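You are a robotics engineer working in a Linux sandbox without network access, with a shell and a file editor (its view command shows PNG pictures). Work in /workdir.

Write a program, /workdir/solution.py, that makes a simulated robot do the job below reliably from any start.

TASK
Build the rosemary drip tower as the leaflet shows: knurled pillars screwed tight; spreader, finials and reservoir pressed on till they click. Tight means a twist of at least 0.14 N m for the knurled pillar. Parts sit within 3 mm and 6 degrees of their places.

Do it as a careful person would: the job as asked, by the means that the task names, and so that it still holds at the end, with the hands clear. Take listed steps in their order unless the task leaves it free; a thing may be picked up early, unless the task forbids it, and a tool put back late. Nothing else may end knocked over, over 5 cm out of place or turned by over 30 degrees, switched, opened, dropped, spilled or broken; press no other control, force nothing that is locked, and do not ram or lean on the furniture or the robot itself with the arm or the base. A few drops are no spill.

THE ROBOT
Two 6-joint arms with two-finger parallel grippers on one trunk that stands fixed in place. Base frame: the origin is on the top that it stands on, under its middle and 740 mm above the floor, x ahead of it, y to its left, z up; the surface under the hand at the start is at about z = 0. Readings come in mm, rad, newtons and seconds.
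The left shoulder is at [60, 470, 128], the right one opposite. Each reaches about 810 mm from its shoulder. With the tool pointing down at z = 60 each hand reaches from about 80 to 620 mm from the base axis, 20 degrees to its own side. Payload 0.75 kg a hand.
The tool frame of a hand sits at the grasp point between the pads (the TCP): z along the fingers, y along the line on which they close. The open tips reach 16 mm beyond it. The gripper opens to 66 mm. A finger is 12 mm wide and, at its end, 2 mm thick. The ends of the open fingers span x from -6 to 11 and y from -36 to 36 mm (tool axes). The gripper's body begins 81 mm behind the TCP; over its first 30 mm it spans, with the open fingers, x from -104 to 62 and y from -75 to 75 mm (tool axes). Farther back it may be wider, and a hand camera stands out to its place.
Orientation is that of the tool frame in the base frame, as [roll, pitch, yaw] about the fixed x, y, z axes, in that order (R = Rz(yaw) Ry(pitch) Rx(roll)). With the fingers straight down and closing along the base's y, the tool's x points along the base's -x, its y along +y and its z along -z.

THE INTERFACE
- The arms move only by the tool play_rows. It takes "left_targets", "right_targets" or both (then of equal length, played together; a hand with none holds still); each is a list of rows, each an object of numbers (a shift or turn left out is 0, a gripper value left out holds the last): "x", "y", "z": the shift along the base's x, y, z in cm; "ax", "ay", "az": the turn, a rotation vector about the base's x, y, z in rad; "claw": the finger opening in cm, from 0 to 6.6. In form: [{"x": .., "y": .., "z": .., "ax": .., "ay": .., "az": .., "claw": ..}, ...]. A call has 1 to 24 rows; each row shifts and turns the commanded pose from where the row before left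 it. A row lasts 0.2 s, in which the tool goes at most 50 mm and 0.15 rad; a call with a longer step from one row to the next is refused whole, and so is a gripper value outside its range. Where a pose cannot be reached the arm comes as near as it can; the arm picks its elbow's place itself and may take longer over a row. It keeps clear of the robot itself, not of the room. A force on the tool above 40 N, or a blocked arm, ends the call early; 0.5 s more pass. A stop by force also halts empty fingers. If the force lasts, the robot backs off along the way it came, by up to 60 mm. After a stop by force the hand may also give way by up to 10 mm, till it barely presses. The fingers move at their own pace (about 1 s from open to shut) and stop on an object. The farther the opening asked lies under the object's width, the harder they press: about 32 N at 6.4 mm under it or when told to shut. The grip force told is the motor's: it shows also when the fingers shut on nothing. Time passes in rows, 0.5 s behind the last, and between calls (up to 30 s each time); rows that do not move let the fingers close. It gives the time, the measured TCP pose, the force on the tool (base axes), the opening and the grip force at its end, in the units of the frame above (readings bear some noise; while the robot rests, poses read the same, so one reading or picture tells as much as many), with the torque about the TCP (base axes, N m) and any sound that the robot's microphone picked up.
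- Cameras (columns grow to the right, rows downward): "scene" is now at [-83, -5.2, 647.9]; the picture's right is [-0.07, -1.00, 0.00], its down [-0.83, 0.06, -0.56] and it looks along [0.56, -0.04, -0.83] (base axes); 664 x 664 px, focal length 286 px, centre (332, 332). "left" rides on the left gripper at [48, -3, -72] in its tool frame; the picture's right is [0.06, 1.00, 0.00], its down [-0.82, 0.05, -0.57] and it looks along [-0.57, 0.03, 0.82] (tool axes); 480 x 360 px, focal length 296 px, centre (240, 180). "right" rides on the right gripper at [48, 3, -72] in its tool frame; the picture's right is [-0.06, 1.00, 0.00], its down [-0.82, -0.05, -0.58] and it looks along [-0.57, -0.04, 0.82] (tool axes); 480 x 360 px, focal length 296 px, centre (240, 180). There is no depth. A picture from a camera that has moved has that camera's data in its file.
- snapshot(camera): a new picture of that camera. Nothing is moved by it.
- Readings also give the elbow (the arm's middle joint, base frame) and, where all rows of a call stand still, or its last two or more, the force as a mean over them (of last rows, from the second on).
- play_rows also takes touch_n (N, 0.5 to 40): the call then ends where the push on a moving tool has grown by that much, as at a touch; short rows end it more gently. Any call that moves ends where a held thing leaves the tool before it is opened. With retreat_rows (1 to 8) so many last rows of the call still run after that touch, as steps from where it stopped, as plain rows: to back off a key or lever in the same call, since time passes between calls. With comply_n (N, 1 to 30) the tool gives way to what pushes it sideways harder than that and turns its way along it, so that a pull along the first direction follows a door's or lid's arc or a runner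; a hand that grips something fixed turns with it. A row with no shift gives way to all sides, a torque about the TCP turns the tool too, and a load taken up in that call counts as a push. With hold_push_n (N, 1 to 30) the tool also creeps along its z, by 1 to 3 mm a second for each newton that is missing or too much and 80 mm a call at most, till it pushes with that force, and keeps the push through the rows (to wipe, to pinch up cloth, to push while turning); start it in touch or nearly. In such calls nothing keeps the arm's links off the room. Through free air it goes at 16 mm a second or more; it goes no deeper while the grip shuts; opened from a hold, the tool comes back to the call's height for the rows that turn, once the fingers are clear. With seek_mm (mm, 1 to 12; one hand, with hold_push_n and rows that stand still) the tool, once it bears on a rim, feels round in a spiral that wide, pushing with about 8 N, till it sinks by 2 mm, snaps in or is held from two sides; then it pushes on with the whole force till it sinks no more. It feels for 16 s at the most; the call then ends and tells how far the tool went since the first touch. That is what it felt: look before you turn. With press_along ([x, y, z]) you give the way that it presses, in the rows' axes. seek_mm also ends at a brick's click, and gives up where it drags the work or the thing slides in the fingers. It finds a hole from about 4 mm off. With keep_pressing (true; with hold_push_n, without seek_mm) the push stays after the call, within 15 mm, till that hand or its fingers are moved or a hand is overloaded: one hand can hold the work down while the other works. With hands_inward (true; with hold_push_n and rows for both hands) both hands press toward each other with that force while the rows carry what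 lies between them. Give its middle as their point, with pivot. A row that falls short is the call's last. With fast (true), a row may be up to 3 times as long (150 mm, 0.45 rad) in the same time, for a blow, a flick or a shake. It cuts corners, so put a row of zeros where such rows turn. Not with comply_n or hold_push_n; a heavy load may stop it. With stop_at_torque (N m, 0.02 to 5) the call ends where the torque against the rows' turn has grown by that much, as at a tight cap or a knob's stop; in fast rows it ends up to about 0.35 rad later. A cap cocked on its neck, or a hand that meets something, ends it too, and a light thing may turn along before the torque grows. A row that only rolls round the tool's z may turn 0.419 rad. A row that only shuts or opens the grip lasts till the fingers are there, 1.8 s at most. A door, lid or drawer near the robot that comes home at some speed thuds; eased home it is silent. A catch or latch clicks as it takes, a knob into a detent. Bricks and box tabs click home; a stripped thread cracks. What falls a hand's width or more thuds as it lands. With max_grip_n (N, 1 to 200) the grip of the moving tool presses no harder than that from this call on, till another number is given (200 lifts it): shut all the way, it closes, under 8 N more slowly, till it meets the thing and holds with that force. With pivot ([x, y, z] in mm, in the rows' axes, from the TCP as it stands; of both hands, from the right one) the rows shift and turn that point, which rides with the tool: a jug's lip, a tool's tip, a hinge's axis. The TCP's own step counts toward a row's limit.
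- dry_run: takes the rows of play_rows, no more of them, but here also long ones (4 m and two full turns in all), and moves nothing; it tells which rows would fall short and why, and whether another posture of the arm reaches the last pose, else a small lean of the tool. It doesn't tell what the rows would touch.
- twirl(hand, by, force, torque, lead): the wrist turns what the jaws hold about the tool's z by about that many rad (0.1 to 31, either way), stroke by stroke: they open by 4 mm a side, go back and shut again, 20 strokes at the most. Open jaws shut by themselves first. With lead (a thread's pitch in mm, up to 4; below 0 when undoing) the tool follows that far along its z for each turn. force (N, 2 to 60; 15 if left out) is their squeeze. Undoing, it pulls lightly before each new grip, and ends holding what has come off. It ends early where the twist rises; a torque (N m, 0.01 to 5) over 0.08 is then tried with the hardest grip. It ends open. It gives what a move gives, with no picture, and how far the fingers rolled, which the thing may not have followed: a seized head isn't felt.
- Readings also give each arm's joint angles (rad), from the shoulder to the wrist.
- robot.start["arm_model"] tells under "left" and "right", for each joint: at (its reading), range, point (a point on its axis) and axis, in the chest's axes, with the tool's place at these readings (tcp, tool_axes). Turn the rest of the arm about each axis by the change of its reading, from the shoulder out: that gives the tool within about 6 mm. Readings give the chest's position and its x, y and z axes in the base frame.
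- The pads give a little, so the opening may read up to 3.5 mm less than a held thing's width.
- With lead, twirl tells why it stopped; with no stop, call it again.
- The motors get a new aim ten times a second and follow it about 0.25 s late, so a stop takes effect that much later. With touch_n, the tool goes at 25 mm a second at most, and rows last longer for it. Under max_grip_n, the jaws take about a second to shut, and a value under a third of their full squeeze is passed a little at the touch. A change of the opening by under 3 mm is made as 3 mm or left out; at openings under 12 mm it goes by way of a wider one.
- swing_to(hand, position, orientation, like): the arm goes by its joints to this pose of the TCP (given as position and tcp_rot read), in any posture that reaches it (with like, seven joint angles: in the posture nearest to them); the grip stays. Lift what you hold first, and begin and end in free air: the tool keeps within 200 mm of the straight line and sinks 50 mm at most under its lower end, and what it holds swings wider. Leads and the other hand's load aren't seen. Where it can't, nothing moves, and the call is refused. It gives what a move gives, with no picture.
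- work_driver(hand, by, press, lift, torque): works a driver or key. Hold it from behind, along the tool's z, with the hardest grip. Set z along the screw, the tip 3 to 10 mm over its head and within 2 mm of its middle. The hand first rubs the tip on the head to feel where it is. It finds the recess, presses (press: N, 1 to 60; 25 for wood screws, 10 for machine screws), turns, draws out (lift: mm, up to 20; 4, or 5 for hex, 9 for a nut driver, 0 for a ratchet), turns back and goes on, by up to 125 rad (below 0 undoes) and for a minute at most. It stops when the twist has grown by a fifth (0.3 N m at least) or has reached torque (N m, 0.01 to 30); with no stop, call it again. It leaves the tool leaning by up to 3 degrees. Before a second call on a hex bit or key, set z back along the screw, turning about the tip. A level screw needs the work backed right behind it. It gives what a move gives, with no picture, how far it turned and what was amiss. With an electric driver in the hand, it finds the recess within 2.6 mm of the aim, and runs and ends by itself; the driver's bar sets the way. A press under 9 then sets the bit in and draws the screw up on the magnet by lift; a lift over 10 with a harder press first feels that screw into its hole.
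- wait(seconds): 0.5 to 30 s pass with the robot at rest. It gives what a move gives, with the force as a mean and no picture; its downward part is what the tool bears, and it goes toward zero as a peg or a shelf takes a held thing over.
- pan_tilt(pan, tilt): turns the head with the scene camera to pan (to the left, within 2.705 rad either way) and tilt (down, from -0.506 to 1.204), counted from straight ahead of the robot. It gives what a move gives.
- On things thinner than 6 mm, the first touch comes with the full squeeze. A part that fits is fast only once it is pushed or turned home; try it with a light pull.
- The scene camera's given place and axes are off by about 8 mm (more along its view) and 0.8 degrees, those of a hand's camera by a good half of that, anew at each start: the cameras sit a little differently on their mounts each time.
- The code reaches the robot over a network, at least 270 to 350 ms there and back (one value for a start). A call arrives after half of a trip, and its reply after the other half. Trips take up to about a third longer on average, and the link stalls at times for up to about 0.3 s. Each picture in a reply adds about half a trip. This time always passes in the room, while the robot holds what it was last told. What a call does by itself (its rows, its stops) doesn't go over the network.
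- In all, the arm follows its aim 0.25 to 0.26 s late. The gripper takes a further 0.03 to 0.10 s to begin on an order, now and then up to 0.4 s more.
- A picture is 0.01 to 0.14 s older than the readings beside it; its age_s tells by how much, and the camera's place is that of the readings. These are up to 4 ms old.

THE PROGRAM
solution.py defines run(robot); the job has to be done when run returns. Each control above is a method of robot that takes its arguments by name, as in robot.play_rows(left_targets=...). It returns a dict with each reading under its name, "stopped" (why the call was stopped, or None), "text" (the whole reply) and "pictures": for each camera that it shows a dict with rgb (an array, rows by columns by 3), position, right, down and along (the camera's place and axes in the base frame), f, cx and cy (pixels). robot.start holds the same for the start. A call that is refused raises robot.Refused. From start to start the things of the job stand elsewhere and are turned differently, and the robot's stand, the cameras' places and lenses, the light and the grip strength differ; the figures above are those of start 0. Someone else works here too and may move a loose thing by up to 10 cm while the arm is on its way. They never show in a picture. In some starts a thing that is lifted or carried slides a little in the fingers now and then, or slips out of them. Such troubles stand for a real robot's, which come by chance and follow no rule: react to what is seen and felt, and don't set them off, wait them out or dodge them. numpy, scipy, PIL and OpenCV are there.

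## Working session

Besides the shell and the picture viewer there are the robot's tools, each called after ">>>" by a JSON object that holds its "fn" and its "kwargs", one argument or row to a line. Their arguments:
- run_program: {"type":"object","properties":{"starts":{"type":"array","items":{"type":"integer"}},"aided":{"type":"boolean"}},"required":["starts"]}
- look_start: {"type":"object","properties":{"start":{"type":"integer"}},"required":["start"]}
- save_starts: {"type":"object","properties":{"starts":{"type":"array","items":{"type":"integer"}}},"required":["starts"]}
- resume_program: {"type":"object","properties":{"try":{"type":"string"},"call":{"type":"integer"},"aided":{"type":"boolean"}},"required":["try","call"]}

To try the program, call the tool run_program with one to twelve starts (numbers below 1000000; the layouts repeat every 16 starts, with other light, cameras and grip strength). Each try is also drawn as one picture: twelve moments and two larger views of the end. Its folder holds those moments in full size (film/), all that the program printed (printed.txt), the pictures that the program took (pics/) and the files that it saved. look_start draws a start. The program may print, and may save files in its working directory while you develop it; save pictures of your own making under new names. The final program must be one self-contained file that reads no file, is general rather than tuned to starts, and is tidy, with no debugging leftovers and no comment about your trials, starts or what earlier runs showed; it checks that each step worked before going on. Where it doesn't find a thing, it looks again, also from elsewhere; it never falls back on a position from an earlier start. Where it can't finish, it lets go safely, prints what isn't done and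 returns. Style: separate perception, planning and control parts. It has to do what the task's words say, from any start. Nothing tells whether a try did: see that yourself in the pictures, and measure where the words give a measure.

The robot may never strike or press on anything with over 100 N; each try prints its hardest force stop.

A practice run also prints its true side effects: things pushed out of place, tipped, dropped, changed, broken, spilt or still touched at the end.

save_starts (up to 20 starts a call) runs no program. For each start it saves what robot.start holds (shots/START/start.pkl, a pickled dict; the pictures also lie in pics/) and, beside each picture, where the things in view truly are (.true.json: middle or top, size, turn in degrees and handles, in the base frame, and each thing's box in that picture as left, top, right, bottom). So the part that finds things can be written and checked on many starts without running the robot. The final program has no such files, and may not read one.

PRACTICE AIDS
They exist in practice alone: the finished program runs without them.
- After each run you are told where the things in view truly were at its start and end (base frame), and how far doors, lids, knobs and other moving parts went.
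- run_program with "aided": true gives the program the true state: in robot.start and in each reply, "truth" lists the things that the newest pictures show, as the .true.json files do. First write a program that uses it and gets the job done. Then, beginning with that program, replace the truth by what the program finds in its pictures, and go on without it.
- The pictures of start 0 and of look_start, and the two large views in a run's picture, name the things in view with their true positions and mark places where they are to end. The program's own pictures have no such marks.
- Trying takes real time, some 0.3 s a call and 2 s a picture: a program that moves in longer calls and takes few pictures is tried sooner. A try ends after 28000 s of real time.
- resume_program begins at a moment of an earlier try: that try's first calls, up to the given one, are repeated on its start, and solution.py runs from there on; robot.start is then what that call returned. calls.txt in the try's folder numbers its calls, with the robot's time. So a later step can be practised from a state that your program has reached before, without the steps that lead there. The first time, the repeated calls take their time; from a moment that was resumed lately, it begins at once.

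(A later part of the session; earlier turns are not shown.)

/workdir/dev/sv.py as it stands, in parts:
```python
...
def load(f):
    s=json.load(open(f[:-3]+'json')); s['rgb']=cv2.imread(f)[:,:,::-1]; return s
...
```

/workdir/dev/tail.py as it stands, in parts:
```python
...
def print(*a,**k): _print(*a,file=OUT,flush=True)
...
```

>>> {"fn": "run_program", "kwargs": {
  "starts": [76,77,78,79,80,81]
}}

```text
start 76: the program ran to its end; ended at 2034 s after 1404 calls; force stops 2, the hardest at 40 N; side effects: none; picture: runs/050_start76/film.png
truly, at the start (base frame, mm): tower base middle [211.0, -20.0, 17.0], turned 167.0 degrees; drip saucer middle [325.0, -292.0, 7.0], turned 38.0 degrees; beaker middle [157.0, -166.0, 26.0], turned 124.0 degrees; plain pillar middle [420.0, 105.0, 58.0], turned -90.0 degrees; plain pillar middle [345.0, 105.0, 58.0], turned -90.0 degrees; dark shelf middle [371.0, -51.0, 16.0], turned -91.0 degrees; pale shelf middle [447.0, -52.0, 16.0], turned -91.0 degrees; herb chamber middle [366.0, -396.0, 31.0], turned -122.0 degrees; stem filter middle [170.0, -247.0, 35.0], turned -12.0 degrees; rosemary basket middle [140.0, 240.0, 19.0], turned 66.0 degrees; drip nozzle middle [455.0, -315.0, 46.0], turned -90.0 degrees; sealing ring middle [183.0, 323.0, 4.0], turned 90.0 degrees; reservoir lid middle [639.0, -341.0, 8.0], turned 40.0 degrees; vent stopper middle [455.0, -375.0, 41.0], turned -90.0 degrees; knurled pillar middle [420.0, 245.0, 63.0], turned -90.0 degrees; finial middle [420.0, 59.0, 11.0], turned 0.0 degrees
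truly, at the end (base frame, mm): tower base middle [211.0, -20.0, 17.0], turned 167.0 degrees; drip saucer middle [212.0, -21.0, 27.0], turned 85.0 degrees; beaker middle [213.0, -22.0, 51.0], turned 125.0 degrees; plain pillar middle [145.0, -5.0, 166.0], turned -135.0 degrees; plain pillar middle [278.0, -36.0, 166.0], turned -105.0 degrees; dark shelf middle [211.0, -20.0, 112.0], turned 167.0 degrees; pale shelf middle [211.0, -20.0, 202.0], turned 167.0 degrees; herb chamber middle [211.0, -21.0, 115.0], turned -151.0 degrees; stem filter middle [212.0, -20.0, 132.0], turned -10.0 degrees; rosemary basket middle [212.0, -19.0, 139.0], turned 51.0 degrees; drip nozzle middle [210.0, -20.0, 212.0], turned -44.0 degrees; sealing ring middle [210.0, -19.0, 220.0], turned -44.0 degrees; reservoir lid middle [211.0, -20.0, 280.0], turned 71.0 degrees; vent stopper middle [211.0, -20.0, 288.0], turned -46.0 degrees; knurled pillar middle [277.0, -36.0, 75.0], turned -135.0 degrees; finial middle [278.0, -36.0, 217.0], turned -30.0 degrees
Trying again: the spreader is not where it should be.
The tower is built.

start 77: the program ran to its end; ended at 1940 s after 1345 calls; force stops 1, the hardest at 40 N; side effects: none; picture: runs/050_start77/film.png
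truly, at the start (base frame, mm): tower base middle [287.0, -105.0, 17.0], turned -91.0 degrees; drip saucer middle [146.0, -173.0, 7.0], turned -177.0 degrees; beaker middle [297.0, -549.0, 26.0], turned -91.0 degrees; plain pillar middle [428.0, 47.0, 58.0], turned -92.0 degrees; plain pillar middle [353.0, 49.0, 58.0], turned -92.0 degrees; dark shelf middle [404.0, -110.0, 16.0], turned -90.0 degrees; pale shelf middle [480.0, -110.0, 16.0], turned -90.0 degrees; herb chamber middle [258.0, -278.0, 31.0], turned -173.0 degrees; stem filter middle [375.0, -272.0, 35.0], turned -165.0 degrees; rosemary basket middle [534.0, 269.0, 19.0], turned 29.0 degrees; drip nozzle middle [467.0, -406.0, 46.0], turned -90.0 degrees; sealing ring middle [137.0, 203.0, 4.0], turned 80.0 degrees; reservoir lid middle [216.0, -383.0, 8.0], turned 77.0 degrees; vent stopper middle [467.0, -466.0, 41.0], turned -90.0 degrees; knurled pillar middle [432.0, 187.0, 63.0], turned -92.0 degrees; finial middle [196.0, 123.0, 11.0], turned 165.0 degrees
truly, at the end (base frame, mm): tower base middle [287.0, -105.0, 17.0], turned -92.0 degrees; drip saucer middle [288.0, -104.0, 27.0], turned 168.0 degrees; beaker middle [288.0, -104.0, 51.0], turned -17.0 degrees; plain pillar middle [289.0, -37.0, 166.0], turned -107.0 degrees; plain pillar middle [286.0, -172.0, 166.0], turned -62.0 degrees; dark shelf middle [287.0, -104.0, 112.0], turned -91.0 degrees; pale shelf middle [287.0, -104.0, 202.0], turned -92.0 degrees; herb chamber middle [286.0, -105.0, 115.0], turned -114.0 degrees; rosemary basket middle [287.0, -104.0, 139.0], turned -32.0 degrees; drip nozzle middle [288.0, -105.0, 212.0], turned -45.0 degrees; reservoir lid middle [288.0, -104.0, 280.0], turned -12.0 degrees;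 vent stopper middle [288.0, -104.0, 288.0], turned -30.0 degrees; knurled pillar middle [286.0, -173.0, 75.0], turned -152.0 degrees; finial middle [286.0, -172.0, 217.0], turned 165.0 degrees; knurled pillar middle [289.0, -37.0, 75.0], turned -106.0 degrees; finial middle [289.0, -37.0, 217.0], turned -116.0 degrees
Trying again: something is in the hand's way.
The tower is built.

start 78: the program ran to its end; ended at 1921 s after 1266 calls; force stops 0; side effects: none; picture: runs/050_start78/film.png
truly, at the start (base frame, mm): tower base middle [165.0, -73.0, 17.0], turned -90.0 degrees; drip saucer middle [170.0, -318.0, 7.0], turned -160.0 degrees; beaker middle [70.0, -251.0, 26.0], turned 95.0 degrees; plain pillar middle [376.0, 192.0, 58.0], turned -88.0 degrees; plain pillar middle [301.0, 189.0, 58.0], turned -88.0 degrees; dark shelf middle [329.0, 44.0, 16.0], turned -85.0 degrees; pale shelf middle [405.0, 51.0, 16.0], turned -85.0 degrees; herb chamber middle [343.0, -397.0, 31.0], turned 154.0 degrees; stem filter middle [277.0, -99.0, 35.0], turned 18.0 degrees; rosemary basket middle [228.0, 71.0, 19.0], turned 167.0 degrees; drip nozzle middle [408.0, -180.0, 46.0], turned -81.0 degrees; sealing ring middle [439.0, 311.0, 4.0], turned -90.0 degrees; reservoir lid middle [305.0, -251.0, 8.0], turned 121.0 degrees; vent stopper middle [417.0, -239.0, 41.0], turned -81.0 degrees; knurled pillar middle [370.0, 332.0, 63.0], turned -88.0 degrees; finial middle [138.0, 312.0, 11.0], turned 39.0 degrees
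truly, at the end (base frame, mm): tower base middle [165.0, -74.0, 17.0], turned -90.0 degrees; drip saucer middle [165.0, -73.0, 27.0], turned -144.0 degrees; beaker middle [165.0, -73.0, 51.0], turned 80.0 degrees; plain pillar middle [165.0, -6.0, 166.0], turned -119.0 degrees; plain pillar middle [165.0, -141.0, 166.0], turned -88.0 degrees; dark shelf middle [164.0, -73.0, 112.0], turned -90.0 degrees; pale shelf middle [165.0, -74.0, 202.0], turned -91.0 degrees; herb chamber middle [165.0, -72.0, 115.0], turned -131.0 degrees; stem filter middle [166.0, -72.0, 132.0], turned 3.0 degrees; rosemary basket middle [165.0, -73.0, 139.0], turned -118.0 degrees; drip nozzle middle [165.0, -73.0, 212.0], turned -51.0 degrees; sealing ring middle [165.0, -73.0, 220.0], turned 179.0 degrees; reservoir lid middle [165.0, -73.0, 280.0], turned 151.0 degrees; vent stopper middle [165.0, -74.0, 288.0], turned -35.0 degrees; knurled pillar middle [164.0, -142.0, 75.0], turned -139.0 degrees; finial middle [165.0, -141.0, 217.0], turned 144.0 degrees
A view is left out: there is no room for the camera.
A view is left out: there is no room for the camera.
Trying again: the reservoir is not where it should be.
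The tower is built.

start 79: the program ran to its end; ended at 1965 s after 1337 calls; force stops 0; side effects: none; picture: runs/050_start79/film.png
truly, at the start (base frame, mm): tower base middle [265.0, -4.0, 17.0], turned 92.0 degrees; drip saucer middle [305.0, -475.0, 7.0], turned -34.0 degrees; beaker middle [377.0, -232.0, 26.0], turned 171.0 degrees; plain pillar middle [420.0, 155.0, 58.0], turned -90.0 degrees; plain pillar middle [345.0, 155.0, 58.0], turned -90.0 degrees; dark shelf middle [381.0, 15.0, 16.0], turned -97.0 degrees; pale shelf middle [456.0, 6.0, 16.0], turned -97.0 degrees; herb chamber middle [160.0, -272.0, 31.0], turned 161.0 degrees; stem filter middle [278.0, -171.0, 35.0], turned -124.0 degrees; rosemary basket middle [515.0, 336.0, 19.0], turned 44.0 degrees; drip nozzle middle [465.0, -276.0, 46.0], turned -96.0 degrees; sealing ring middle [313.0, 295.0, 12.0], turned -113.0 degrees; reservoir lid middle [186.0, -167.0, 8.0], turned 131.0 degrees; vent stopper middle [459.0, -336.0, 41.0], turned -96.0 degrees; knurled pillar middle [420.0, 295.0, 63.0], turned -90.0 degrees; finial middle [114.0, 16.0, 11.0], turned -55.0 degrees
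truly, at the end (base frame, mm): tower base middle [264.0, -5.0, 17.0], turned 92.0 degrees; drip saucer middle [263.0, -5.0, 27.0], turned 42.0 degrees; beaker middle [263.0, -6.0, 51.0], turned -152.0 degrees; plain pillar middle [262.0, 63.0, 166.0], turned -105.0 degrees; plain pillar middle [267.0, -73.0, 166.0], turned -112.0 degrees; dark shelf middle [263.0, -6.0, 112.0], turned -88.0 degrees; pale shelf middle [264.0, -5.0, 202.0], turned -88.0 degrees; herb chamber middle [263.0, -5.0, 115.0], turned -168.0 degrees; rosemary basket middle [265.0, -5.0, 139.0], turned -15.0 degrees; drip nozzle middle [264.0, -5.0, 212.0], turned -66.0 degrees; sealing ring middle [264.0, -5.0, 220.0], turned -156.0 degrees; reservoir lid middle [264.0, -5.0, 280.0], turned 85.0 degrees; vent stopper middle [264.0, -6.0, 288.0], turned -6.0 degrees; knurled pillar middle [266.0, -73.0, 75.0], turned -143.0 degrees; finial middle [267.0, -73.0, 217.0], turned -9.0 degrees; knurled pillar middle [262.0, 63.0, 75.0], turned -138.0 degrees
Trying again: the beaker is not where it should be.
The tower is built.

start 80: the program ran to its end; ended at 2177 s after 1366 calls; force stops 0; side effects: none; picture: runs/050_start80/film.png
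truly, at the start (base frame, mm): tower base middle [237.0, -35.0, 17.0], turned 91.0 degrees; drip saucer middle [69.0, -165.0, 7.0], turned -32.0 degrees; beaker middle [308.0, -307.0, 26.0], turned -44.0 degrees; plain pillar middle [436.0, 146.0, 58.0], turned -92.0 degrees; plain pillar middle [361.0, 148.0, 58.0], turned -92.0 degrees; dark shelf middle [391.0, -1.0, 16.0], turned -97.0 degrees; pale shelf middle [466.0, -10.0, 16.0], turned -97.0 degrees; herb chamber middle [565.0, -304.0, 31.0], turned -163.0 degrees; stem filter middle [272.0, -185.0, 35.0], turned -138.0 degrees; rosemary basket middle [340.0, 311.0, 27.0], turned 73.0 degrees; drip nozzle middle [451.0, -316.0, 46.0], turned -90.0 degrees; sealing ring middle [255.0, 148.0, 10.0], turned 1.0 degrees; reservoir lid middle [217.0, -426.0, 8.0], turned -27.0 degrees; vent stopper middle [451.0, -376.0, 41.0], turned -90.0 degrees; knurled pillar middle [440.0, 286.0, 63.0], turned -92.0 degrees; finial middle [102.0, 93.0, 11.0], turned 145.0 degrees
truly, at the end (base frame, mm): tower base middle [237.0, -35.0, 17.0], turned 91.0 degrees; drip saucer middle [238.0, -35.0, 27.0], turned -63.0 degrees; beaker middle [239.0, -35.0, 51.0], turned -14.0 degrees; plain pillar middle [236.0, 33.0, 166.0], turned -122.0 degrees; plain pillar middle [238.0, -103.0, 166.0], turned -121.0 degrees; dark shelf middle [238.0, -35.0, 112.0], turned -89.0 degrees; pale shelf middle [237.0, -36.0, 202.0], turned -89.0 degrees; herb chamber middle [237.0, -35.0, 115.0], turned -88.0 degrees; rosemary basket middle [237.0, -36.0, 139.0], turned 29.0 degrees; drip nozzle middle [237.0, -35.0, 212.0], turned -45.0 degrees; sealing ring middle [237.0, -35.0, 220.0], turned 105.0 degrees; reservoir lid middle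 [237.0, -35.0, 280.0], turned -96.0 degrees; vent stopper middle [238.0, -36.0, 288.0], turned -45.0 degrees; knurled pillar middle [238.0, -103.0, 75.0], turned -137.0 degrees; finial middle [238.0, -103.0, 217.0], turned 53.0 degrees; knurled pillar middle [236.0, 33.0, 75.0], turned -128.0 degrees
Trying again: row 1 (row 1: the arm would meet the robot's body; short by 4.0 mm and 0.0 rad).
The tower is built.

start 81: the program ran to its end; ended at 1993 s after 1282 calls; force stops 0; side effects: none; picture: runs/050_start81/film.png
truly, at the start (base frame, mm): tower base middle [291.0, -17.0, 17.0], turned -93.0 degrees; drip saucer middle [172.0, -233.0, 7.0], turned -66.0 degrees; beaker middle [298.0, -223.0, 26.0], turned 76.0 degrees; plain pillar middle [471.0, 191.0, 58.0], turned -88.0 degrees; plain pillar middle [396.0, 188.0, 58.0], turned -88.0 degrees; dark shelf middle [404.0, -10.0, 16.0], turned -90.0 degrees; pale shelf middle [480.0, -10.0, 16.0], turned -90.0 degrees; herb chamber middle [381.0, -225.0, 31.0], turned -108.0 degrees; stem filter middle [200.0, -423.0, 35.0], turned -10.0 degrees; rosemary basket middle [81.0, 263.0, 19.0], turned -16.0 degrees; drip nozzle middle [466.0, -229.0, 46.0], turned -87.0 degrees; sealing ring middle [412.0, 150.0, 9.0], turned -178.0 degrees; reservoir lid middle [415.0, -429.0, 8.0], turned 26.0 degrees; vent stopper middle [469.0, -289.0, 41.0], turned -87.0 degrees; knurled pillar middle [465.0, 331.0, 63.0], turned -88.0 degrees; finial middle [123.0, -4.0, 11.0], turned 76.0 degrees
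truly, at the end (base frame, mm): tower base middle [291.0, -17.0, 17.0], turned -93.0 degrees; drip saucer middle [291.0, -16.0, 27.0], turned -67.0 degrees; beaker middle [290.0, -15.0, 51.0], turned 91.0 degrees; plain pillar middle [295.0, 51.0, 166.0], turned -118.0 degrees; plain pillar middle [287.0, -85.0, 166.0], turned -117.0 degrees; dark shelf middle [290.0, -16.0, 112.0], turned -93.0 degrees; pale shelf middle [291.0, -17.0, 202.0], turned -93.0 degrees; herb chamber middle [290.0, -17.0, 115.0], turned -64.0 degrees; rosemary basket middle [290.0, -17.0, 139.0], turned -77.0 degrees; drip nozzle middle [291.0, -18.0, 212.0], turned -56.0 degrees; sealing ring middle [291.0, -18.0, 220.0], turned -146.0 degrees; reservoir lid middle [291.0, -18.0, 280.0], turned 42.0 degrees; vent stopper middle [291.0, -17.0, 288.0], turned -56.0 degrees; knurled pillar middle [287.0, -84.0, 75.0], turned -159.0 degrees; finial middle [287.0, -85.0, 217.0], turned 16.0 degrees; knurled pillar middle [294.0, 51.0, 75.0], turned -103.0 degrees
A view is left out: there is no room for the camera.
The tower is built.
```

View /workdir/runs/050_start76/film.png

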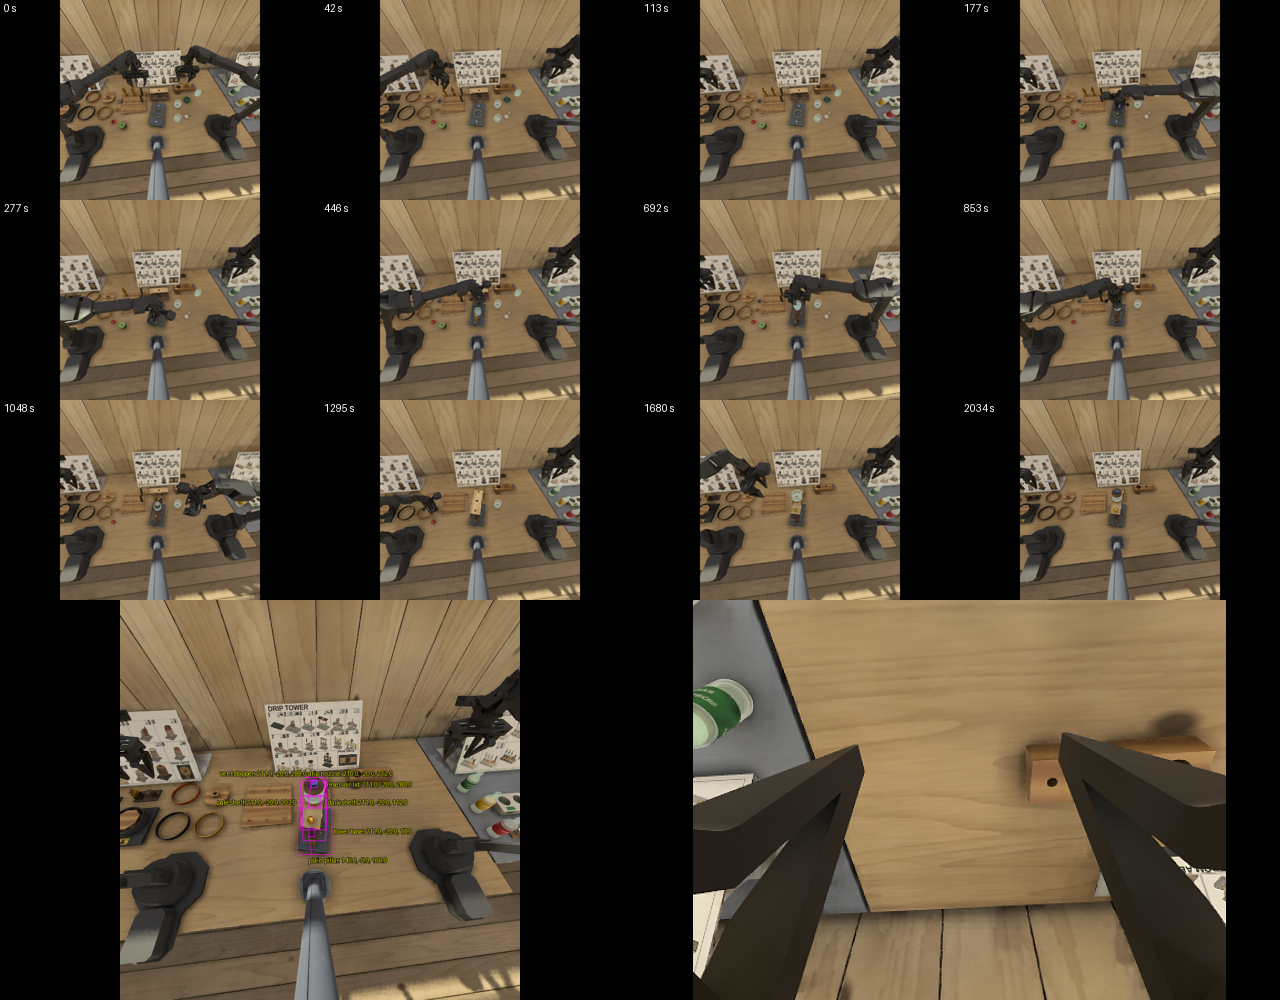

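```bash
cd /workdir; grep -n -i -E "force|stop" runs/050_start76/calls.txt | grep -v -i "stop_at_torque" | head; grep -n -i -E "force|stop" runs/050_start77/calls.txt | grep -v -i "stop_at_torque" | head; head -5 runs/050_start77/calls.txt
```

```text
1 2.3 s play_rows
2 4.2 s play_rows
3 4.5 s snapshot
4 7.2 s play_rows
5 7.5 s snapshot
```

>>> {"fn": "run_program", "kwargs": {
  "starts": [82,83,84,85,86,87]
}}

```text
start 82: the program ran to its end; ended at 2436 s after 1624 calls; force stops 2, the hardest at 41 N; side effects: none; picture: runs/051_start82/film.png
truly, at the start (base frame, mm): tower base middle [216.0, -88.0, 17.0], turned -90.0 degrees; drip saucer middle [88.0, -157.0, 7.0], turned -86.0 degrees; beaker middle [324.0, -410.0, 26.0], turned 54.0 degrees; plain pillar middle [370.0, 55.0, 58.0], turned -90.0 degrees; plain pillar middle [295.0, 55.0, 58.0], turned -90.0 degrees; dark shelf middle [338.0, -139.0, 16.0], turned -88.0 degrees; pale shelf middle [414.0, -135.0, 16.0], turned -88.0 degrees; herb chamber middle [519.0, -393.0, 31.0], turned 133.0 degrees; stem filter middle [278.0, -550.0, 35.0], turned 143.0 degrees; rosemary basket middle [478.0, 173.0, 19.0], turned 142.0 degrees; drip nozzle middle [405.0, -365.0, 46.0], turned -90.0 degrees; sealing ring middle [152.0, 226.0, 4.0], turned -169.0 degrees; reservoir lid middle [118.0, -313.0, 8.0], turned -90.0 degrees; vent stopper middle [405.0, -425.0, 41.0], turned -90.0 degrees; knurled pillar middle [370.0, 195.0, 63.0], turned -90.0 degrees; finial middle [80.0, 140.0, 11.0], turned -141.0 degrees
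truly, at the end (base frame, mm): tower base middle [215.0, -87.0, 17.0], turned -90.0 degrees; drip saucer middle [215.0, -88.0, 27.0], turned -113.0 degrees; beaker middle [215.0, -87.0, 51.0], turned 103.0 degrees; plain pillar middle [215.0, -19.0, 166.0], turned -119.0 degrees; plain pillar middle [215.0, -155.0, 166.0], turned -106.0 degrees; dark shelf middle [216.0, -87.0, 112.0], turned -90.0 degrees; pale shelf middle [215.0, -86.0, 202.0], turned -90.0 degrees; herb chamber middle [216.0, -88.0, 115.0], turned 117.0 degrees; stem filter middle [216.0, -88.0, 132.0], turned -131.0 degrees; rosemary basket middle [215.0, -88.0, 139.0], turned 111.0 degrees; drip nozzle middle [215.0, -85.0, 212.0], turned -45.0 degrees; sealing ring middle [215.0, -85.0, 220.0], turned 103.0 degrees; reservoir lid middle [215.0, -86.0, 280.0], turned 134.0 degrees; vent stopper middle [215.0, -86.0, 288.0], turned -30.0 degrees; knurled pillar middle [215.0, -155.0, 75.0], turned -134.0 degrees; finial middle [215.0, -155.0, 217.0], turned 142.0 degrees
A view is left out: there is no room for the camera.
Trying again: the pale shelf is not where it should be.
A view is left out: row 22 (row 22: the arm would meet the robot's body; short by 11.0 mm and 0.035 rad).
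The tower is built.

start 83: the program ran to its end; ended at 1945 s after 1300 calls; force stops 0; side effects: none; picture: runs/051_start83/film.png
truly, at the start (base frame, mm): tower base middle [224.0, -36.0, 17.0], turned -89.0 degrees; drip saucer middle [127.0, -221.0, 7.0], turned 85.0 degrees; beaker middle [246.0, -512.0, 26.0], turned -5.0 degrees; plain pillar middle [370.0, 105.0, 58.0], turned -90.0 degrees; plain pillar middle [295.0, 105.0, 58.0], turned -90.0 degrees; dark shelf middle [350.0, -78.0, 16.0], turned -86.0 degrees; pale shelf middle [426.0, -72.0, 16.0], turned -86.0 degrees; herb chamber middle [225.0, -227.0, 31.0], turned 80.0 degrees; stem filter middle [41.0, -178.0, 35.0], turned -50.0 degrees; rosemary basket middle [68.0, 163.0, 19.0], turned -176.0 degrees; drip nozzle middle [336.0, -307.0, 46.0], turned -77.0 degrees; sealing ring middle [345.0, 312.0, 4.0], turned -65.0 degrees; reservoir lid middle [468.0, -356.0, 8.0], turned -50.0 degrees; vent stopper middle [350.0, -365.0, 41.0], turned -77.0 degrees; knurled pillar middle [370.0, 245.0, 63.0], turned -90.0 degrees; finial middle [216.0, 161.0, 19.0], turned 179.0 degrees
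truly, at the end (base frame, mm): tower base middle [223.0, -37.0, 17.0], turned -89.0 degrees; drip saucer middle [224.0, -38.0, 27.0], turned 115.0 degrees; beaker middle [223.0, -39.0, 51.0], turned 71.0 degrees; plain pillar middle [222.0, 31.0, 166.0], turned -104.0 degrees; plain pillar middle [225.0, -105.0, 166.0], turned -121.0 degrees; dark shelf middle [223.0, -38.0, 112.0], turned -88.0 degrees; pale shelf middle [223.0, -37.0, 202.0], turned -89.0 degrees; herb chamber middle [223.0, -38.0, 115.0], turned 114.0 degrees; rosemary basket middle [223.0, -39.0, 139.0], turned -161.0 degrees; drip nozzle middle [222.0, -37.0, 212.0], turned -46.0 degrees; sealing ring middle [222.0, -38.0, 220.0], turned -64.0 degrees; reservoir lid middle [223.0, -38.0, 280.0], turned 10.0 degrees; vent stopper middle [223.0, -38.0, 288.0], turned -17.0 degrees; knurled pillar middle [225.0, -105.0, 75.0], turned -146.0 degrees; finial middle [222.0, 31.0, 217.0], turned 178.0 degrees; knurled pillar middle [222.0, 31.0, 75.0], turned -130.0 degrees
The tower is built.

start 84: the program ran to its end; ended at 1986 s after 1327 calls; force stops 1, the hardest at 40 N; side effects: none; picture: runs/051_start84/film.png
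truly, at the start (base frame, mm): tower base middle [269.0, 11.0, 17.0], turned -98.0 degrees; drip saucer middle [227.0, -187.0, 7.0], turned 77.0 degrees; beaker middle [281.0, -371.0, 26.0], turned 177.0 degrees; plain pillar middle [420.0, 205.0, 58.0], turned -90.0 degrees; plain pillar middle [345.0, 205.0, 58.0], turned -90.0 degrees; dark shelf middle [393.0, 46.0, 16.0], turned -86.0 degrees; pale shelf middle [469.0, 51.0, 16.0], turned -86.0 degrees; herb chamber middle [349.0, -202.0, 31.0], turned -3.0 degrees; stem filter middle [536.0, -349.0, 35.0], turned 63.0 degrees; rosemary basket middle [506.0, 381.0, 19.0], turned 144.0 degrees; drip nozzle middle [434.0, -189.0, 46.0], turned -96.0 degrees; sealing ring middle [474.0, 191.0, 4.0], turned -34.0 degrees; reservoir lid middle [561.0, -252.0, 8.0], turned 31.0 degrees; vent stopper middle [428.0, -248.0, 41.0], turned -96.0 degrees; knurled pillar middle [420.0, 345.0, 63.0], turned -90.0 degrees; finial middle [174.0, 158.0, 11.0], turned 76.0 degrees
truly, at the end (base frame, mm): tower base middle [267.0, 12.0, 17.0], turned -97.0 degrees; drip saucer middle [268.0, 13.0, 27.0], turned 77.0 degrees; beaker middle [268.0, 15.0, 51.0], turned -138.0 degrees; plain pillar middle [276.0, 80.0, 166.0], turned -120.0 degrees; plain pillar middle [258.0, -55.0, 166.0], turned -120.0 degrees; dark shelf middle [268.0, 12.0, 112.0], turned -97.0 degrees; pale shelf middle [268.0, 12.0, 202.0], turned -97.0 degrees; herb chamber middle [268.0, 13.0, 115.0], turned 43.0 degrees; rosemary basket middle [268.0, 13.0, 139.0], turned 102.0 degrees; drip nozzle middle [267.0, 13.0, 212.0], turned -66.0 degrees; sealing ring middle [268.0, 13.0, 220.0], turned -96.0 degrees; reservoir lid middle [268.0, 13.0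, 280.0], turned 77.0 degrees; vent stopper middle [267.0, 14.0, 288.0], turned -51.0 degrees; knurled pillar middle [259.0, -55.0, 75.0], turned -134.0 degrees; finial middle [276.0, 80.0, 217.0], turned 90.0 degrees; knurled pillar middle [276.0, 80.0, 75.0], turned -132.0 degrees
Trying again: the basket did not go home.
The tower is built.

start 85: the program ran to its end; ended at 2111 s after 1380 calls; force stops 0; side effects: none; picture: runs/051_start85/film.png
truly, at the start (base frame, mm): tower base middle [176.0, -37.0, 17.0], turned -87.0 degrees; drip saucer middle [141.0, -223.0, 7.0], turned -1.0 degrees; beaker middle [72.0, -335.0, 26.0], turned 166.0 degrees; plain pillar middle [370.0, 105.0, 58.0], turned -90.0 degrees; plain pillar middle [295.0, 105.0, 58.0], turned -90.0 degrees; dark shelf middle [333.0, -54.0, 16.0], turned -90.0 degrees; pale shelf middle [409.0, -54.0, 16.0], turned -90.0 degrees; herb chamber middle [533.0, -337.0, 31.0], turned 98.0 degrees; stem filter middle [312.0, -375.0, 35.0], turned 85.0 degrees; rosemary basket middle [207.0, 197.0, 27.0], turned -96.0 degrees; drip nozzle middle [384.0, -280.0, 46.0], turned -86.0 degrees; sealing ring middle [455.0, 191.0, 4.0], turned 158.0 degrees; reservoir lid middle [181.0, -324.0, 8.0], turned 132.0 degrees; vent stopper middle [388.0, -340.0, 41.0], turned -86.0 degrees; knurled pillar middle [370.0, 245.0, 63.0], turned -90.0 degrees; finial middle [34.0, 107.0, 11.0], turned 0.0 degrees
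truly, at the end (base frame, mm): tower base middle [176.0, -36.0, 17.0], turned -87.0 degrees; drip saucer middle [175.0, -36.0, 27.0], turned -2.0 degrees; beaker middle [174.0, -36.0, 51.0], turned -50.0 degrees; plain pillar middle [172.0, 32.0, 166.0], turned -120.0 degrees; plain pillar middle [180.0, -103.0, 166.0], turned -76.0 degrees; dark shelf middle [176.0, -36.0, 112.0], turned -87.0 degrees; pale shelf middle [176.0, -36.0, 202.0], turned -87.0 degrees; herb chamber middle [176.0, -35.0, 115.0], turned 97.0 degrees; stem filter middle [176.0, -35.0, 132.0], turned 146.0 degrees; rosemary basket middle [177.0, -36.0, 139.0], turned -112.0 degrees; drip nozzle middle [176.0, -36.0, 212.0], turned -41.0 degrees; sealing ring middle [176.0, -36.0, 220.0], turned 160.0 degrees; reservoir lid middle [175.0, -36.0, 280.0], turned 56.0 degrees; vent stopper middle [175.0, -35.0, 288.0], turned -27.0 degrees; knurled pillar middle [180.0, -104.0, 75.0], turned -135.0 degrees; finial middle [180.0, -103.0, 217.0], turned 78.0 degrees
A view is left out: there is no room for the camera.
A view is left out: there is no room for the camera.
Trying again: stopped in row 6 (right hand): the held thing left the tool; the commanded pose is now the measured one.
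A view is left out: there is no room for the camera.
Trying again: the ring is not where it should be.
A view is left out: there is no room for the camera.
Trying again: stopped in row 5 (right hand): the held thing left the tool; the commanded pose is now the measured one.
A view is left out: there is no room for the camera.
The tower is built.

start 86: the program ran to its end; ended at 2032 s after 1324 calls; force stops 1, the hardest at 40 N; side effects: none; picture: runs/051_start86/film.png
truly, at the start (base frame, mm): tower base middle [280.0, 2.0, 17.0], turned -88.0 degrees; drip saucer middle [238.0, -232.0, 7.0], turned 62.0 degrees; beaker middle [349.0, -198.0, 26.0], turned 66.0 degrees; plain pillar middle [420.0, 155.0, 58.0], turned -90.0 degrees; plain pillar middle [345.0, 155.0, 58.0], turned -90.0 degrees; dark shelf middle [392.0, 11.0, 16.0], turned -90.0 degrees; pale shelf middle [468.0, 11.0, 16.0], turned -90.0 degrees; herb chamber middle [241.0, -148.0, 31.0], turned -6.0 degrees; stem filter middle [87.0, -176.0, 35.0], turned -163.0 degrees; rosemary basket middle [512.0, 312.0, 19.0], turned 50.0 degrees; drip nozzle middle [444.0, -230.0, 46.0], turned -92.0 degrees; sealing ring middle [364.0, 360.0, 4.0], turned -117.0 degrees; reservoir lid middle [363.0, -381.0, 8.0], turned 168.0 degrees; vent stopper middle [441.0, -290.0, 41.0], turned -92.0 degrees; knurled pillar middle [420.0, 295.0, 63.0], turned -90.0 degrees; finial middle [481.0, 181.0, 11.0], turned -141.0 degrees
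truly, at the end (base frame, mm): tower base middle [280.0, 2.0, 17.0], turned -88.0 degrees; drip saucer middle [280.0, 2.0, 27.0], turned 77.0 degrees; beaker middle [281.0, 1.0, 51.0], turned 80.0 degrees; plain pillar middle [278.0, 70.0, 166.0], turned -105.0 degrees; plain pillar middle [282.0, -66.0, 166.0], turned -98.0 degrees; dark shelf middle [280.0, 3.0, 112.0], turned -88.0 degrees; pale shelf middle [280.0, 2.0, 202.0], turned -88.0 degrees; herb chamber middle [280.0, 3.0, 115.0], turned 24.0 degrees; rosemary basket middle [279.0, 2.0, 139.0], turned 11.0 degrees; drip nozzle middle [279.0, 1.0, 212.0], turned -63.0 degrees; sealing ring middle [279.0, 2.0, 220.0], turned -101.0 degrees; reservoir lid middle [280.0, 1.0, 280.0], turned -118.0 degrees; vent stopper middle [280.0, 1.0, 288.0], turned -63.0 degrees; knurled pillar middle [281.0, -66.0, 75.0], turned -134.0 degrees; finial middle [282.0, -66.0, 217.0], turned 159.0 degrees; knurled pillar middle [278.0, 70.0, 75.0], turned -119.0 degrees
The tower is built.

start 87: the program ran to its end; ended at 1685 s after 1168 calls; force stops 0; side effects: none; picture: runs/051_start87/film.png
truly, at the start (base frame, mm): tower base middle [189.0, 57.0, 17.0], turned 83.0 degrees; drip saucer middle [152.0, -115.0, 7.0], turned 81.0 degrees; beaker middle [70.0, -170.0, 26.0], turned 89.0 degrees; plain pillar middle [370.0, 205.0, 58.0], turned -90.0 degrees; plain pillar middle [295.0, 205.0, 58.0], turned -90.0 degrees; dark shelf middle [327.0, 66.0, 16.0], turned -98.0 degrees; pale shelf middle [402.0, 56.0, 16.0], turned -98.0 degrees; herb chamber middle [292.0, -228.0, 31.0], turned 100.0 degrees; stem filter middle [493.0, -281.0, 35.0], turned -154.0 degrees; rosemary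 basket middle [230.0, 317.0, 27.0], turned -68.0 degrees; drip nozzle middle [405.0, -198.0, 46.0], turned -94.0 degrees; sealing ring middle [461.0, 288.0, 4.0], turned 0.0 degrees; reservoir lid middle [102.0, -300.0, 8.0], turned 139.0 degrees; vent stopper middle [401.0, -258.0, 41.0], turned -94.0 degrees; knurled pillar middle [370.0, 345.0, 63.0], turned -90.0 degrees; finial middle [239.0, 396.0, 9.0], turned -4.0 degrees
truly, at the end (base frame, mm): tower base middle [189.0, 57.0, 17.0], turned 83.0 degrees; drip saucer middle [189.0, 57.0, 27.0], turned 96.0 degrees; beaker middle [189.0, 57.0, 51.0], turned 75.0 degrees; plain pillar middle [198.0, 124.0, 166.0], turned -120.0 degrees; plain pillar middle [181.0, -11.0, 166.0], turned -120.0 degrees; dark shelf middle [189.0, 57.0, 112.0], turned -97.0 degrees; pale shelf middle [190.0, 57.0, 202.0], turned -97.0 degrees; herb chamber middle [189.0, 57.0, 115.0], turned 144.0 degrees; rosemary basket middle [188.0, 57.0, 139.0], turned -98.0 degrees; drip nozzle middle [190.0, 58.0, 212.0], turned -65.0 degrees; sealing ring middle [190.0, 58.0, 220.0], turned 14.0 degrees; reservoir lid middle [189.0, 58.0, 280.0], turned 19.0 degrees; vent stopper middle [189.0, 58.0, 288.0], turned -94.0 degrees; knurled pillar middle [197.0, 124.0, 75.0], turned -121.0 degrees; finial middle [198.0, 124.0, 217.0], turned -90.0 degrees; knurled pillar middle [181.0, -11.0, 75.0], turned -119.0 degrees
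A view is left out: there is no room for the camera.
Trying again: row 3 (row 3: the arm would meet the robot's body; short by 5.0 mm and 0.0 rad).
Trying again: row 4 (row 4: the arm would meet the robot's body; short by 6.0 mm and 0.0 rad).
The tower is built.
```

```bash
cd /workdir; cmp solution.py sol_v050.py && echo same; ls runs | tail -14; ls runs/051_start84 runs/051_start84/film 2>/dev/null | head -30; python3 - <<'EOF'
import json,glob
f=sorted(glob.glob('/workdir/shots/0/pics/*scene*.true.json') or glob.glob('/workdir/shots/0/**/*.true.json',recursive=True))
print(f[:2]); 
d=json.load(open(f[0])); d=d if isinstance(d,list) else d.get('things',d)
for t in d[:4]: print(t)
EOF
```

```text
same
049_start70
049_start71
050_start76
050_start77
050_start78
050_start79
050_start80
050_start81
051_start82
051_start83
051_start84
051_start85
051_start86
051_start87
runs/051_start84:
calls.txt
film
film.png
pics
printed.txt
solution.py

runs/051_start84/film:
00_0s.png
01_42s.png
02_120s.png
03_193s.png
04_294s.png
05_454s.png
06_691s.png
07_851s.png
08_1048s.png
09_1289s.png
10_1670s.png
11_1986s.png
['/workdir/shots/0/pics/000_scene.true.json']
{'name': 'tower base', 'centre': [237.0, -35.0, 17.0], 'size': [190.0, 110.0, 33.0], 'yaw': 91.0, 'tilt': 0, 'foot_top_z': [0.0, 33.0], 'box': [294, 345, 374, 392]}
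{'name': 'drip saucer', 'centre': [69.0, -165.0, 7.0], 'size': [58.0, 58.0, 14.0], 'yaw': -32.0, 'tilt': 0, 'foot_top_z': [0.0, 14.0], 'box': [383, 420, 411, 449]}
{'name': 'beaker', 'centre': [308.0, -307.0, 26.0], 'size': [49.0, 49.0, 52.0], 'yaw': -44.0, 'tilt': 0, 'foot_top_z': [0.0, 52.0], 'box': [423, 323, 448, 349]}
{'name': 'plain pillar', 'centre': [436.0, 146.0, 58.0], 'size': [18.0, 18.0, 100.0], 'yaw': -92.0, 'tilt': 0, 'foot_top_z': [8.0, 108.0], 'box': [257, 284, 269, 312]}
```

```bash
cd /workdir && cat src/g_sight.py
```

```text
# ======================================================================================
# Perception: keeping the world in step with the pictures
# ======================================================================================

SURE, SEEN, FAINT, GONE = 0.6, 0.52, 0.36, 0.28
HEAD_DOUBT, BASE_DOUBT = covariance(9, 9, 0.015, 0.015), covariance(12, 0, 0, 0.03)
SEATED, PLAY = covariance(0.7, 0.4, 0.004, 0.004), covariance(0.8, 0, 0, 0)
# By how much things may have moved since they were last seen.
JOSTLED, BASE_SLID, PART_SLID = covariance(1.5, 0, 0, 0.015), covariance(4, 0, 0, 0.05), covariance(6, 1, 0.01, 0.05)
ASKEW, FAR_ASKEW = covariance(2, 3, 0.08, 0.03), covariance(5, 7, 0.25, 0.05)
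SEARCH_ORDER = ("dark shelf", "pale shelf", "plain pillar", "plain pillar", "knurled pillar", "knurled pillar",
                "stopper", "nozzle", "basket", "reservoir", "chamber", "beaker", "saucer", "lid", "ring",
                "finial", "finial", "spreader", "filter")
# Where the parts stand in their holders.
HOLDER_PLACES = {"board": [("plain pillar", 75, -70), ("plain pillar", 0, -70),
                           ("knurled pillar", 75, 0), ("knurled pillar", 75, 70)],
                 "rack": [("nozzle", 0, 0), ("stopper", 60, 0)],
                 "rails": [("dark shelf", 0, 0), ("pale shelf", 0, 76)]}
# Outward and ahead of either shoulder, other people's leaflets stand on the table.
NEXT_PLACE = np.array([400.0, 340, 0])


def slipped_poses(body):
    """Where a held part may be after it slid or swung between the pads."""
    tool = body.carrier.pose
    slid = [raised(body.pose, height) for height in (-7, -14, -21, 7, 14)]
    return slid + [tool @ pose(R=rot_y(a * DEG)) @ inverse(tool) @ body.pose for a in (-15, 15, -30, 30, -45, 45)]


class Sight:
    def __init__(self, robot, world):
        self.robot, self.world = robot, world
        self.wood = dict.fromkeys((*SIDES, "scene"), WOOD)
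        self.mounts, self.backdrop = {side: [] for side in SIDES}, []
        self.told_mounts = {side: inverse(Picture(robot.start["pictures"][side], WOOD).pose) @ read_pose(robot.start, side)
                            for side in SIDES}
        self.head = world.add("head", Picture(robot.start["pictures"]["scene"], WOOD).pose, HEAD_DOUBT)
        self.head.mount = np.eye(4)
        world.add("pole", np.eye(4), 0)
        for side in SIDES:
            world.add("arm stand", pose(SHOULDER[side] * LEVEL), 0)
            world.add("next place", pose(SHOULDER[side] * LEVEL + NEXT_PLACE * [1, -INWARD[side], 1], rot_y(30 * DEG)), 0)

    def turn_head(self, pan, tilt):
        self.robot.pan_tilt(pan=pan, tilt=tilt)
        self.world.put(self.head, Picture(self.robot.snapshot(camera="scene")["pictures"]["scene"], WOOD).pose, HEAD_DOUBT)

    def take(self, camera):
        shot = self.robot.snapshot(camera=camera)["pictures"][camera]
        self.wood[camera] = wood_colour(shot["rgb"], self.wood[camera])
        picture = Picture(shot, self.wood[camera])
        picture.holder = self.world.hands.get(camera, self.head)
        if camera in SIDES:
            self.note_fingers(picture, picture.holder)
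        picture.pose = picture.holder.pose @ picture.holder.mount
        return picture

    def note_fingers(self, picture, hand):
        """The first pictures of the open fingers tell how the camera sits on the hand."""
        self.world.move_hand(hand, joints_for(hand.side, picture.pose @ self.told_mounts[hand.side]))
        picture.q, mounts = hand.q, self.mounts[hand.side]
        if len(mounts) < 9 and (match := match_fingers(picture, forward(hand.side, hand.q), hand.opening)):
            mounts.append(inverse(match.pose) @ picture.pose)
            hand.mount = nudged(mounts[0], np.median([difference(mount, mounts[0]) for mount in mounts], 0))
        picture.pose = hand.mount
        for finger in finger_points(FINGER_COVER, hand.opening):
            picture.cover(finger)

    def match(self, picture, body, start, slack=0):
        picture.pose = picture.holder.pose @ picture.holder.mount
        M = lever(np.eye(3), body.pose[:3, 3] - body.middle)
        spread = self.world.doubt(body, picture.holder) + M @ (slack + np.zeros((6, 6))) @ M.T
        return match_shape(picture, body.shape, start, spread,
                           self.world.screens(picture, body.middle, body.shape.reach, body))

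    def track(self, picture, body, *slacks):
        """Learns from the body's match. It also tries whether the body has moved by as much as each slack."""
        match, change = self.match(picture, body, body.pose), None
        guesses = [(body.pose, slack) for slack in slacks]
        if slacks and body.carrier is picture.holder and match and match.support < SEEN:
            guesses += [(T, ASKEW) for T in slipped_poses(body)]
        for start, slack in guesses if match else ():
            moved = self.match(picture, body, start, slack)
            if moved and moved.share > 0.35 and moved.support > max(SEEN - 0.08, match.support + (0.03 if change else 0.08)):
                match, change = moved, (start, slack)
        if change:
            body.local = inverse(body.frame) @ change[0]
            self.world.loosen(body, change[1], pose(body.middle))
        if match and match.support > SEEN - 0.16 * match.share and match.count >= 20:
            self.world.learn_match(body, picture.holder, match)
            picture.pose = picture.holder.pose @ picture.holder.mount
        return match

    def in_view(self, picture, farthest):
        """The kit's parts that may show in a picture, those that look largest first."""
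        rated = []
        for body in self.world.present():
            depth = picture.depth(body.middle)
            size = picture.focal * body.shape.reach / depth
            inside = np.all(abs(picture.project(body.middle) - picture.centre) < picture.size / 2 + size / 2)
            if body.kind in (*SEARCH_ORDER, "base") and 30 < depth < farthest and inside:
                rated.append((size, body))
        return [body for _, body in sorted(rated, key=lambda pair: -pair[0])]

    def review(self, pictures, bodies=None):
        """Learns from pictures that were taken earlier, and gives each body's mean support in them."""
        now, matches = {hand: hand.q for hand in self.world.hands.values()}, {}
        for picture in pictures:
            if picture.holder in now:
                self.world.move_hand(picture.holder, picture.q)
            picture.pose = picture.holder.pose @ picture.holder.mount
            for body in self.in_view(picture, 520 if picture.holder in now else 1000):
                if (bodies is None or body in bodies) and (match := self.track(picture, body)):
                    matches.setdefault(body, []).append(match)
        for hand, q in now.items():
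            self.world.move_hand(hand, q)
        return {body: np.average([m.support for m in found], weights=[m.count for m in found])
                for body, found in matches.items()}

    def look(self, side, focus, *slacks):
        return self.study(self.take(side), focus, *slacks)

    def study(self, picture, focus, *slacks):
        """Learns from a fresh picture, and gives the match of the body in focus.

        Other things on the table that ought to show well and don't become doubtful; the tower is judged as a whole.
        """
        evidence = {}
        for body in [body for body in self.in_view(picture, 400) if body is not focus][:7]:
            match = self.track(picture, body, *[BASE_SLID] * (body.kind == "base"))
            if match and not body.root.carrier:
                evidence.setdefault(body.root, []).append((match.support, match.count * (1.6 if match.share > 0.6 else 1)))
        for thing, matches in evidence.items():
            supports, weights = np.transpose(matches)
            if weights.sum() > 65 and np.average(supports, weights=weights) < GONE / 2:
                thing.doubtful = True
        return self.track(picture, focus, *slacks)

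    def find(self, pictures, kind, floors, toppled=False, near=None):
        """The sightings of a kind at places that no known thing takes, the best first."""
        spots, backdrop = [], self.backdrop if near is None else []
        for floor in floors:
            places = (T for T in likely_places(self.world, pictures, kind, floor, backdrop)
                      if near is None or flat_distance(T[:3, 3], near) < 45
                      if floor < 5 or abs(self.world.floors(kind, T[:3, 3]) - floor).min() < 3)
            spots += [T for T in itertools.islice(places, 12 if toppled else 8)
                      if not any(np.linalg.norm((T - spot)[:3, 3]) < 9 for spot in spots)]
        found = [sighting_at(self.world, pictures, kind, spot, toppled) for spot in spots]
        found = [s for s in found if s.support and not any(clashes(s, body) for body in self.world.present())]
        found = sorted((s for s in found if not is_mirage(self.world, backdrop, s)), key=lambda s: -s.support)
        return [s for k, s in enumerate(found)
                if all(flat_distance(s.middle, better.middle) > SHAPES[kind].reach / 2 for better in found[:k])]

    def keep_backdrop(self, pictures):
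        """Keeps pictures with all parts blanked out, to tell later on what is new on the table."""
        for picture, body in itertools.product(pictures, self.world.present()):
            corners = apply(body.pose, np.vstack([solid.corners for solid in body.shape.solids]))
            corners += 3 * unit(corners - body.middle)
            if body.kind in (*SEARCH_ORDER, "base") and picture.depth(corners).min() > 20:
                picture.cover(corners[cv2.convexHull(np.float32(picture.project(corners)), returnPoints=False)[:, 0]])
        self.backdrop = pictures

    def reconsider(self, pictures, body, rivals):
        """The sighting that the pictures support best: at the body's own pose, or else near a rival pose."""
        views = best_views(self.world, pictures, body.middle, body.shape.reach, body)
        own = weigh(views, body.kind, body.pose, SEATED)
        others = [weigh(views, body.kind, T, FAR_ASKEW) for T in rivals]
        say("  reconsider", *[f"{s.support:.2f} {difference(s.pose, body.pose)[:3]} {tilt_of(s.pose) / DEG:.0f}" for s in [own, *others]])
        return max([own, *others], key=lambda sighting: sighting.support + 0.06 * (sighting is own))

    def measure(self, pictures, body):
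        """The body's pose as these pictures alone have it."""
        views = best_views(self.world, pictures, body.middle, body.shape.reach, body)
        sighting = body
        for _ in range(2):
            sighting = weigh(views, body.kind, sighting.pose, ASKEW)
            say("  lean", len(views), round(sighting.support, 2), sighting.pose[:2, 2] / DEG, difference(sighting.pose, body.pose)[:3], [t["tilt"] for t in self.robot.last.get("truth") or [] if "stopper" in t["name"]])
        return sighting

    def review_tower(self, pictures, base):
        """Reviews the tower's parts, each of which may have shifted within its play."""
        tower = [body for body in self.world.present() if body.root is base]
        for body in tower:
            if body.kind != "knurled pillar":
                self.world.loosen(body, JOSTLED if body is base else PLAY)
        return self.review(pictures, tower)

    def find_base(self, picture):
        found = self.find([picture], "base", [0])
        if found and found[0].support > FAINT:
            return self.world.add("base", on_table(found[0].pose), BASE_DOUBT)

    def find_tower(self, pictures, base):
        """Tries the base, with all that stands on it, where it was and at each likely place; tells whether it shows."""
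        before, found = base.pose, []
        base.lost = True
        spots = [before, *itertools.islice(likely_places(self.world, pictures, "base", 0, self.backdrop), 4)]
        base.lost = False
        for spot in spots:
            base.local = nearest_spin("base", spot, before)
            for spread in (covariance(10, 1, 0.002, 0.1), BASE_SLID):
                views = best_views(self.world, pictures, base.middle, base.shape.reach, base)
                sighting = weigh(views, "base", base.pose, spread)
                base.local = on_table(sighting.pose)
            found.append(sighting)
        say("  tower", *[f"{s.middle} {s.support:.2f}" for s in found])
        base.local, best = before, max(found, key=lambda sighting: sighting.support)
        if best.support > GONE - 0.08:
            self.world.put(base, on_table(best.pose), BASE_SLID)
        return not base.doubtful

    def find_leaflet(self, picture):
        """The leaflet is the sheet of paper nearest to straight ahead; its lower edge rests on the table."""
        paper = cv2.morphologyEx(np.uint8(likeness(picture.rgb, "paper") > 0.5), cv2.MORPH_CLOSE, np.ones((3, 3)))
        paper = cv2.morphologyEx(np.uint8(ndimage.binary_fill_holes(paper)), cv2.MORPH_OPEN, np.ones((25, 25)))
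        feet = []
        for contour in cv2.findContours(paper, cv2.RETR_EXTERNAL, cv2.CHAIN_APPROX_NONE)[0]:
            middle = picture.on_level(contour[:, 0].mean(0), 135)
            if cv2.contourArea(contour) > 4000 and middle[0] > 300:
                feet.append((middle[0] - 78, middle[1], 0))
        if feet:
            T = pose(min(feet, key=lambda foot: abs(foot[1])), rot_y(30 * DEG))
            match = match_shape(picture, SHAPES["leaflet"], T, covariance(25, 1, 0.01, 0.02))
            return self.world.add("leaflet", match.pose if match else T, covariance(12, 1, 0.01, 0.02))

    def add_holders(self):
        """Puts each holder under those of its parts that have been found."""
        for holder, places in HOLDER_PLACES.items():
            pairs = [(np.array([x, y, 0]), body.pose[:3, 3] * LEVEL)
                     for kind, x, y in places for body in self.world.all_of(kind)]
            guesses = [pose(there, rot_z(heading_of(yonder - there) - heading_of(b - a))) @ pose(-a)
                       for (a, there), (b, yonder) in itertools.combinations(pairs, 2)
                       if flat_distance(a, b) > 1 and abs(flat_distance(a, b) - flat_distance(there, yonder)) < 6]
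            if guesses and not self.world.all_of(holder):
                self.world.add(holder, min(guesses, key=lambda T: sum(min(flat_distance(apply(T, a), there), 10)
                                                                      for a, there in pairs)), 0)

    def take_stock(self, pictures):
        """Adds all parts to the world, the faint ones last; those that no picture shows count as lost."""
        missed = []
        for kinds, least in ((SEARCH_ORDER[:8], SEEN), (SEARCH_ORDER[8:], SEEN), (missed, FAINT + 0.06)):
            new = []
            for kind in kinds:
                found = self.find(pictures, kind, [HOLDER_HEIGHTS.get(kind, 2)])
                if found and found[0].support > least:
                    new.append(self.world.add(kind, *self.settled(found[0])))
                    new[-1].doubtful = found[0].support < SURE or self.world.doubt(new[-1])[2, 2] > 0.5
                elif kinds is missed:
                    self.world.add(kind, np.eye(4), 0).lost = True
                else:
                    missed.append(kind)
            self.review(pictures, new)
            self.add_holders()

    def settled(self, sighting):
        """The pose and covariance of a sighted part, stood on the floor that it is about level with."""
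        T, shape = sighting.pose, SHAPES[sighting.kind]
        floors = self.world.floors(sighting.kind, sighting.middle)
        if tilt_of(T) < (9 if shape.round else 2.5) * DEG:
            T = upright(pose(sighting.middle, T[:3, :3])) @ pose(-shape.middle)
        rises = floors - min(apply(T, solid.corners)[:, 2].min() for solid in shape.solids)
        rise, level = rises[abs(rises).argmin()], tilt_of(T) < 0.01
        rests = abs(rise) < 5
        return raised(T, rise * rests), covariance(4, (0.2 if level else 1) if rests else 3, 0.002 if level else 0.08,
                                                   0 if level and shape.round else 0.08)
```

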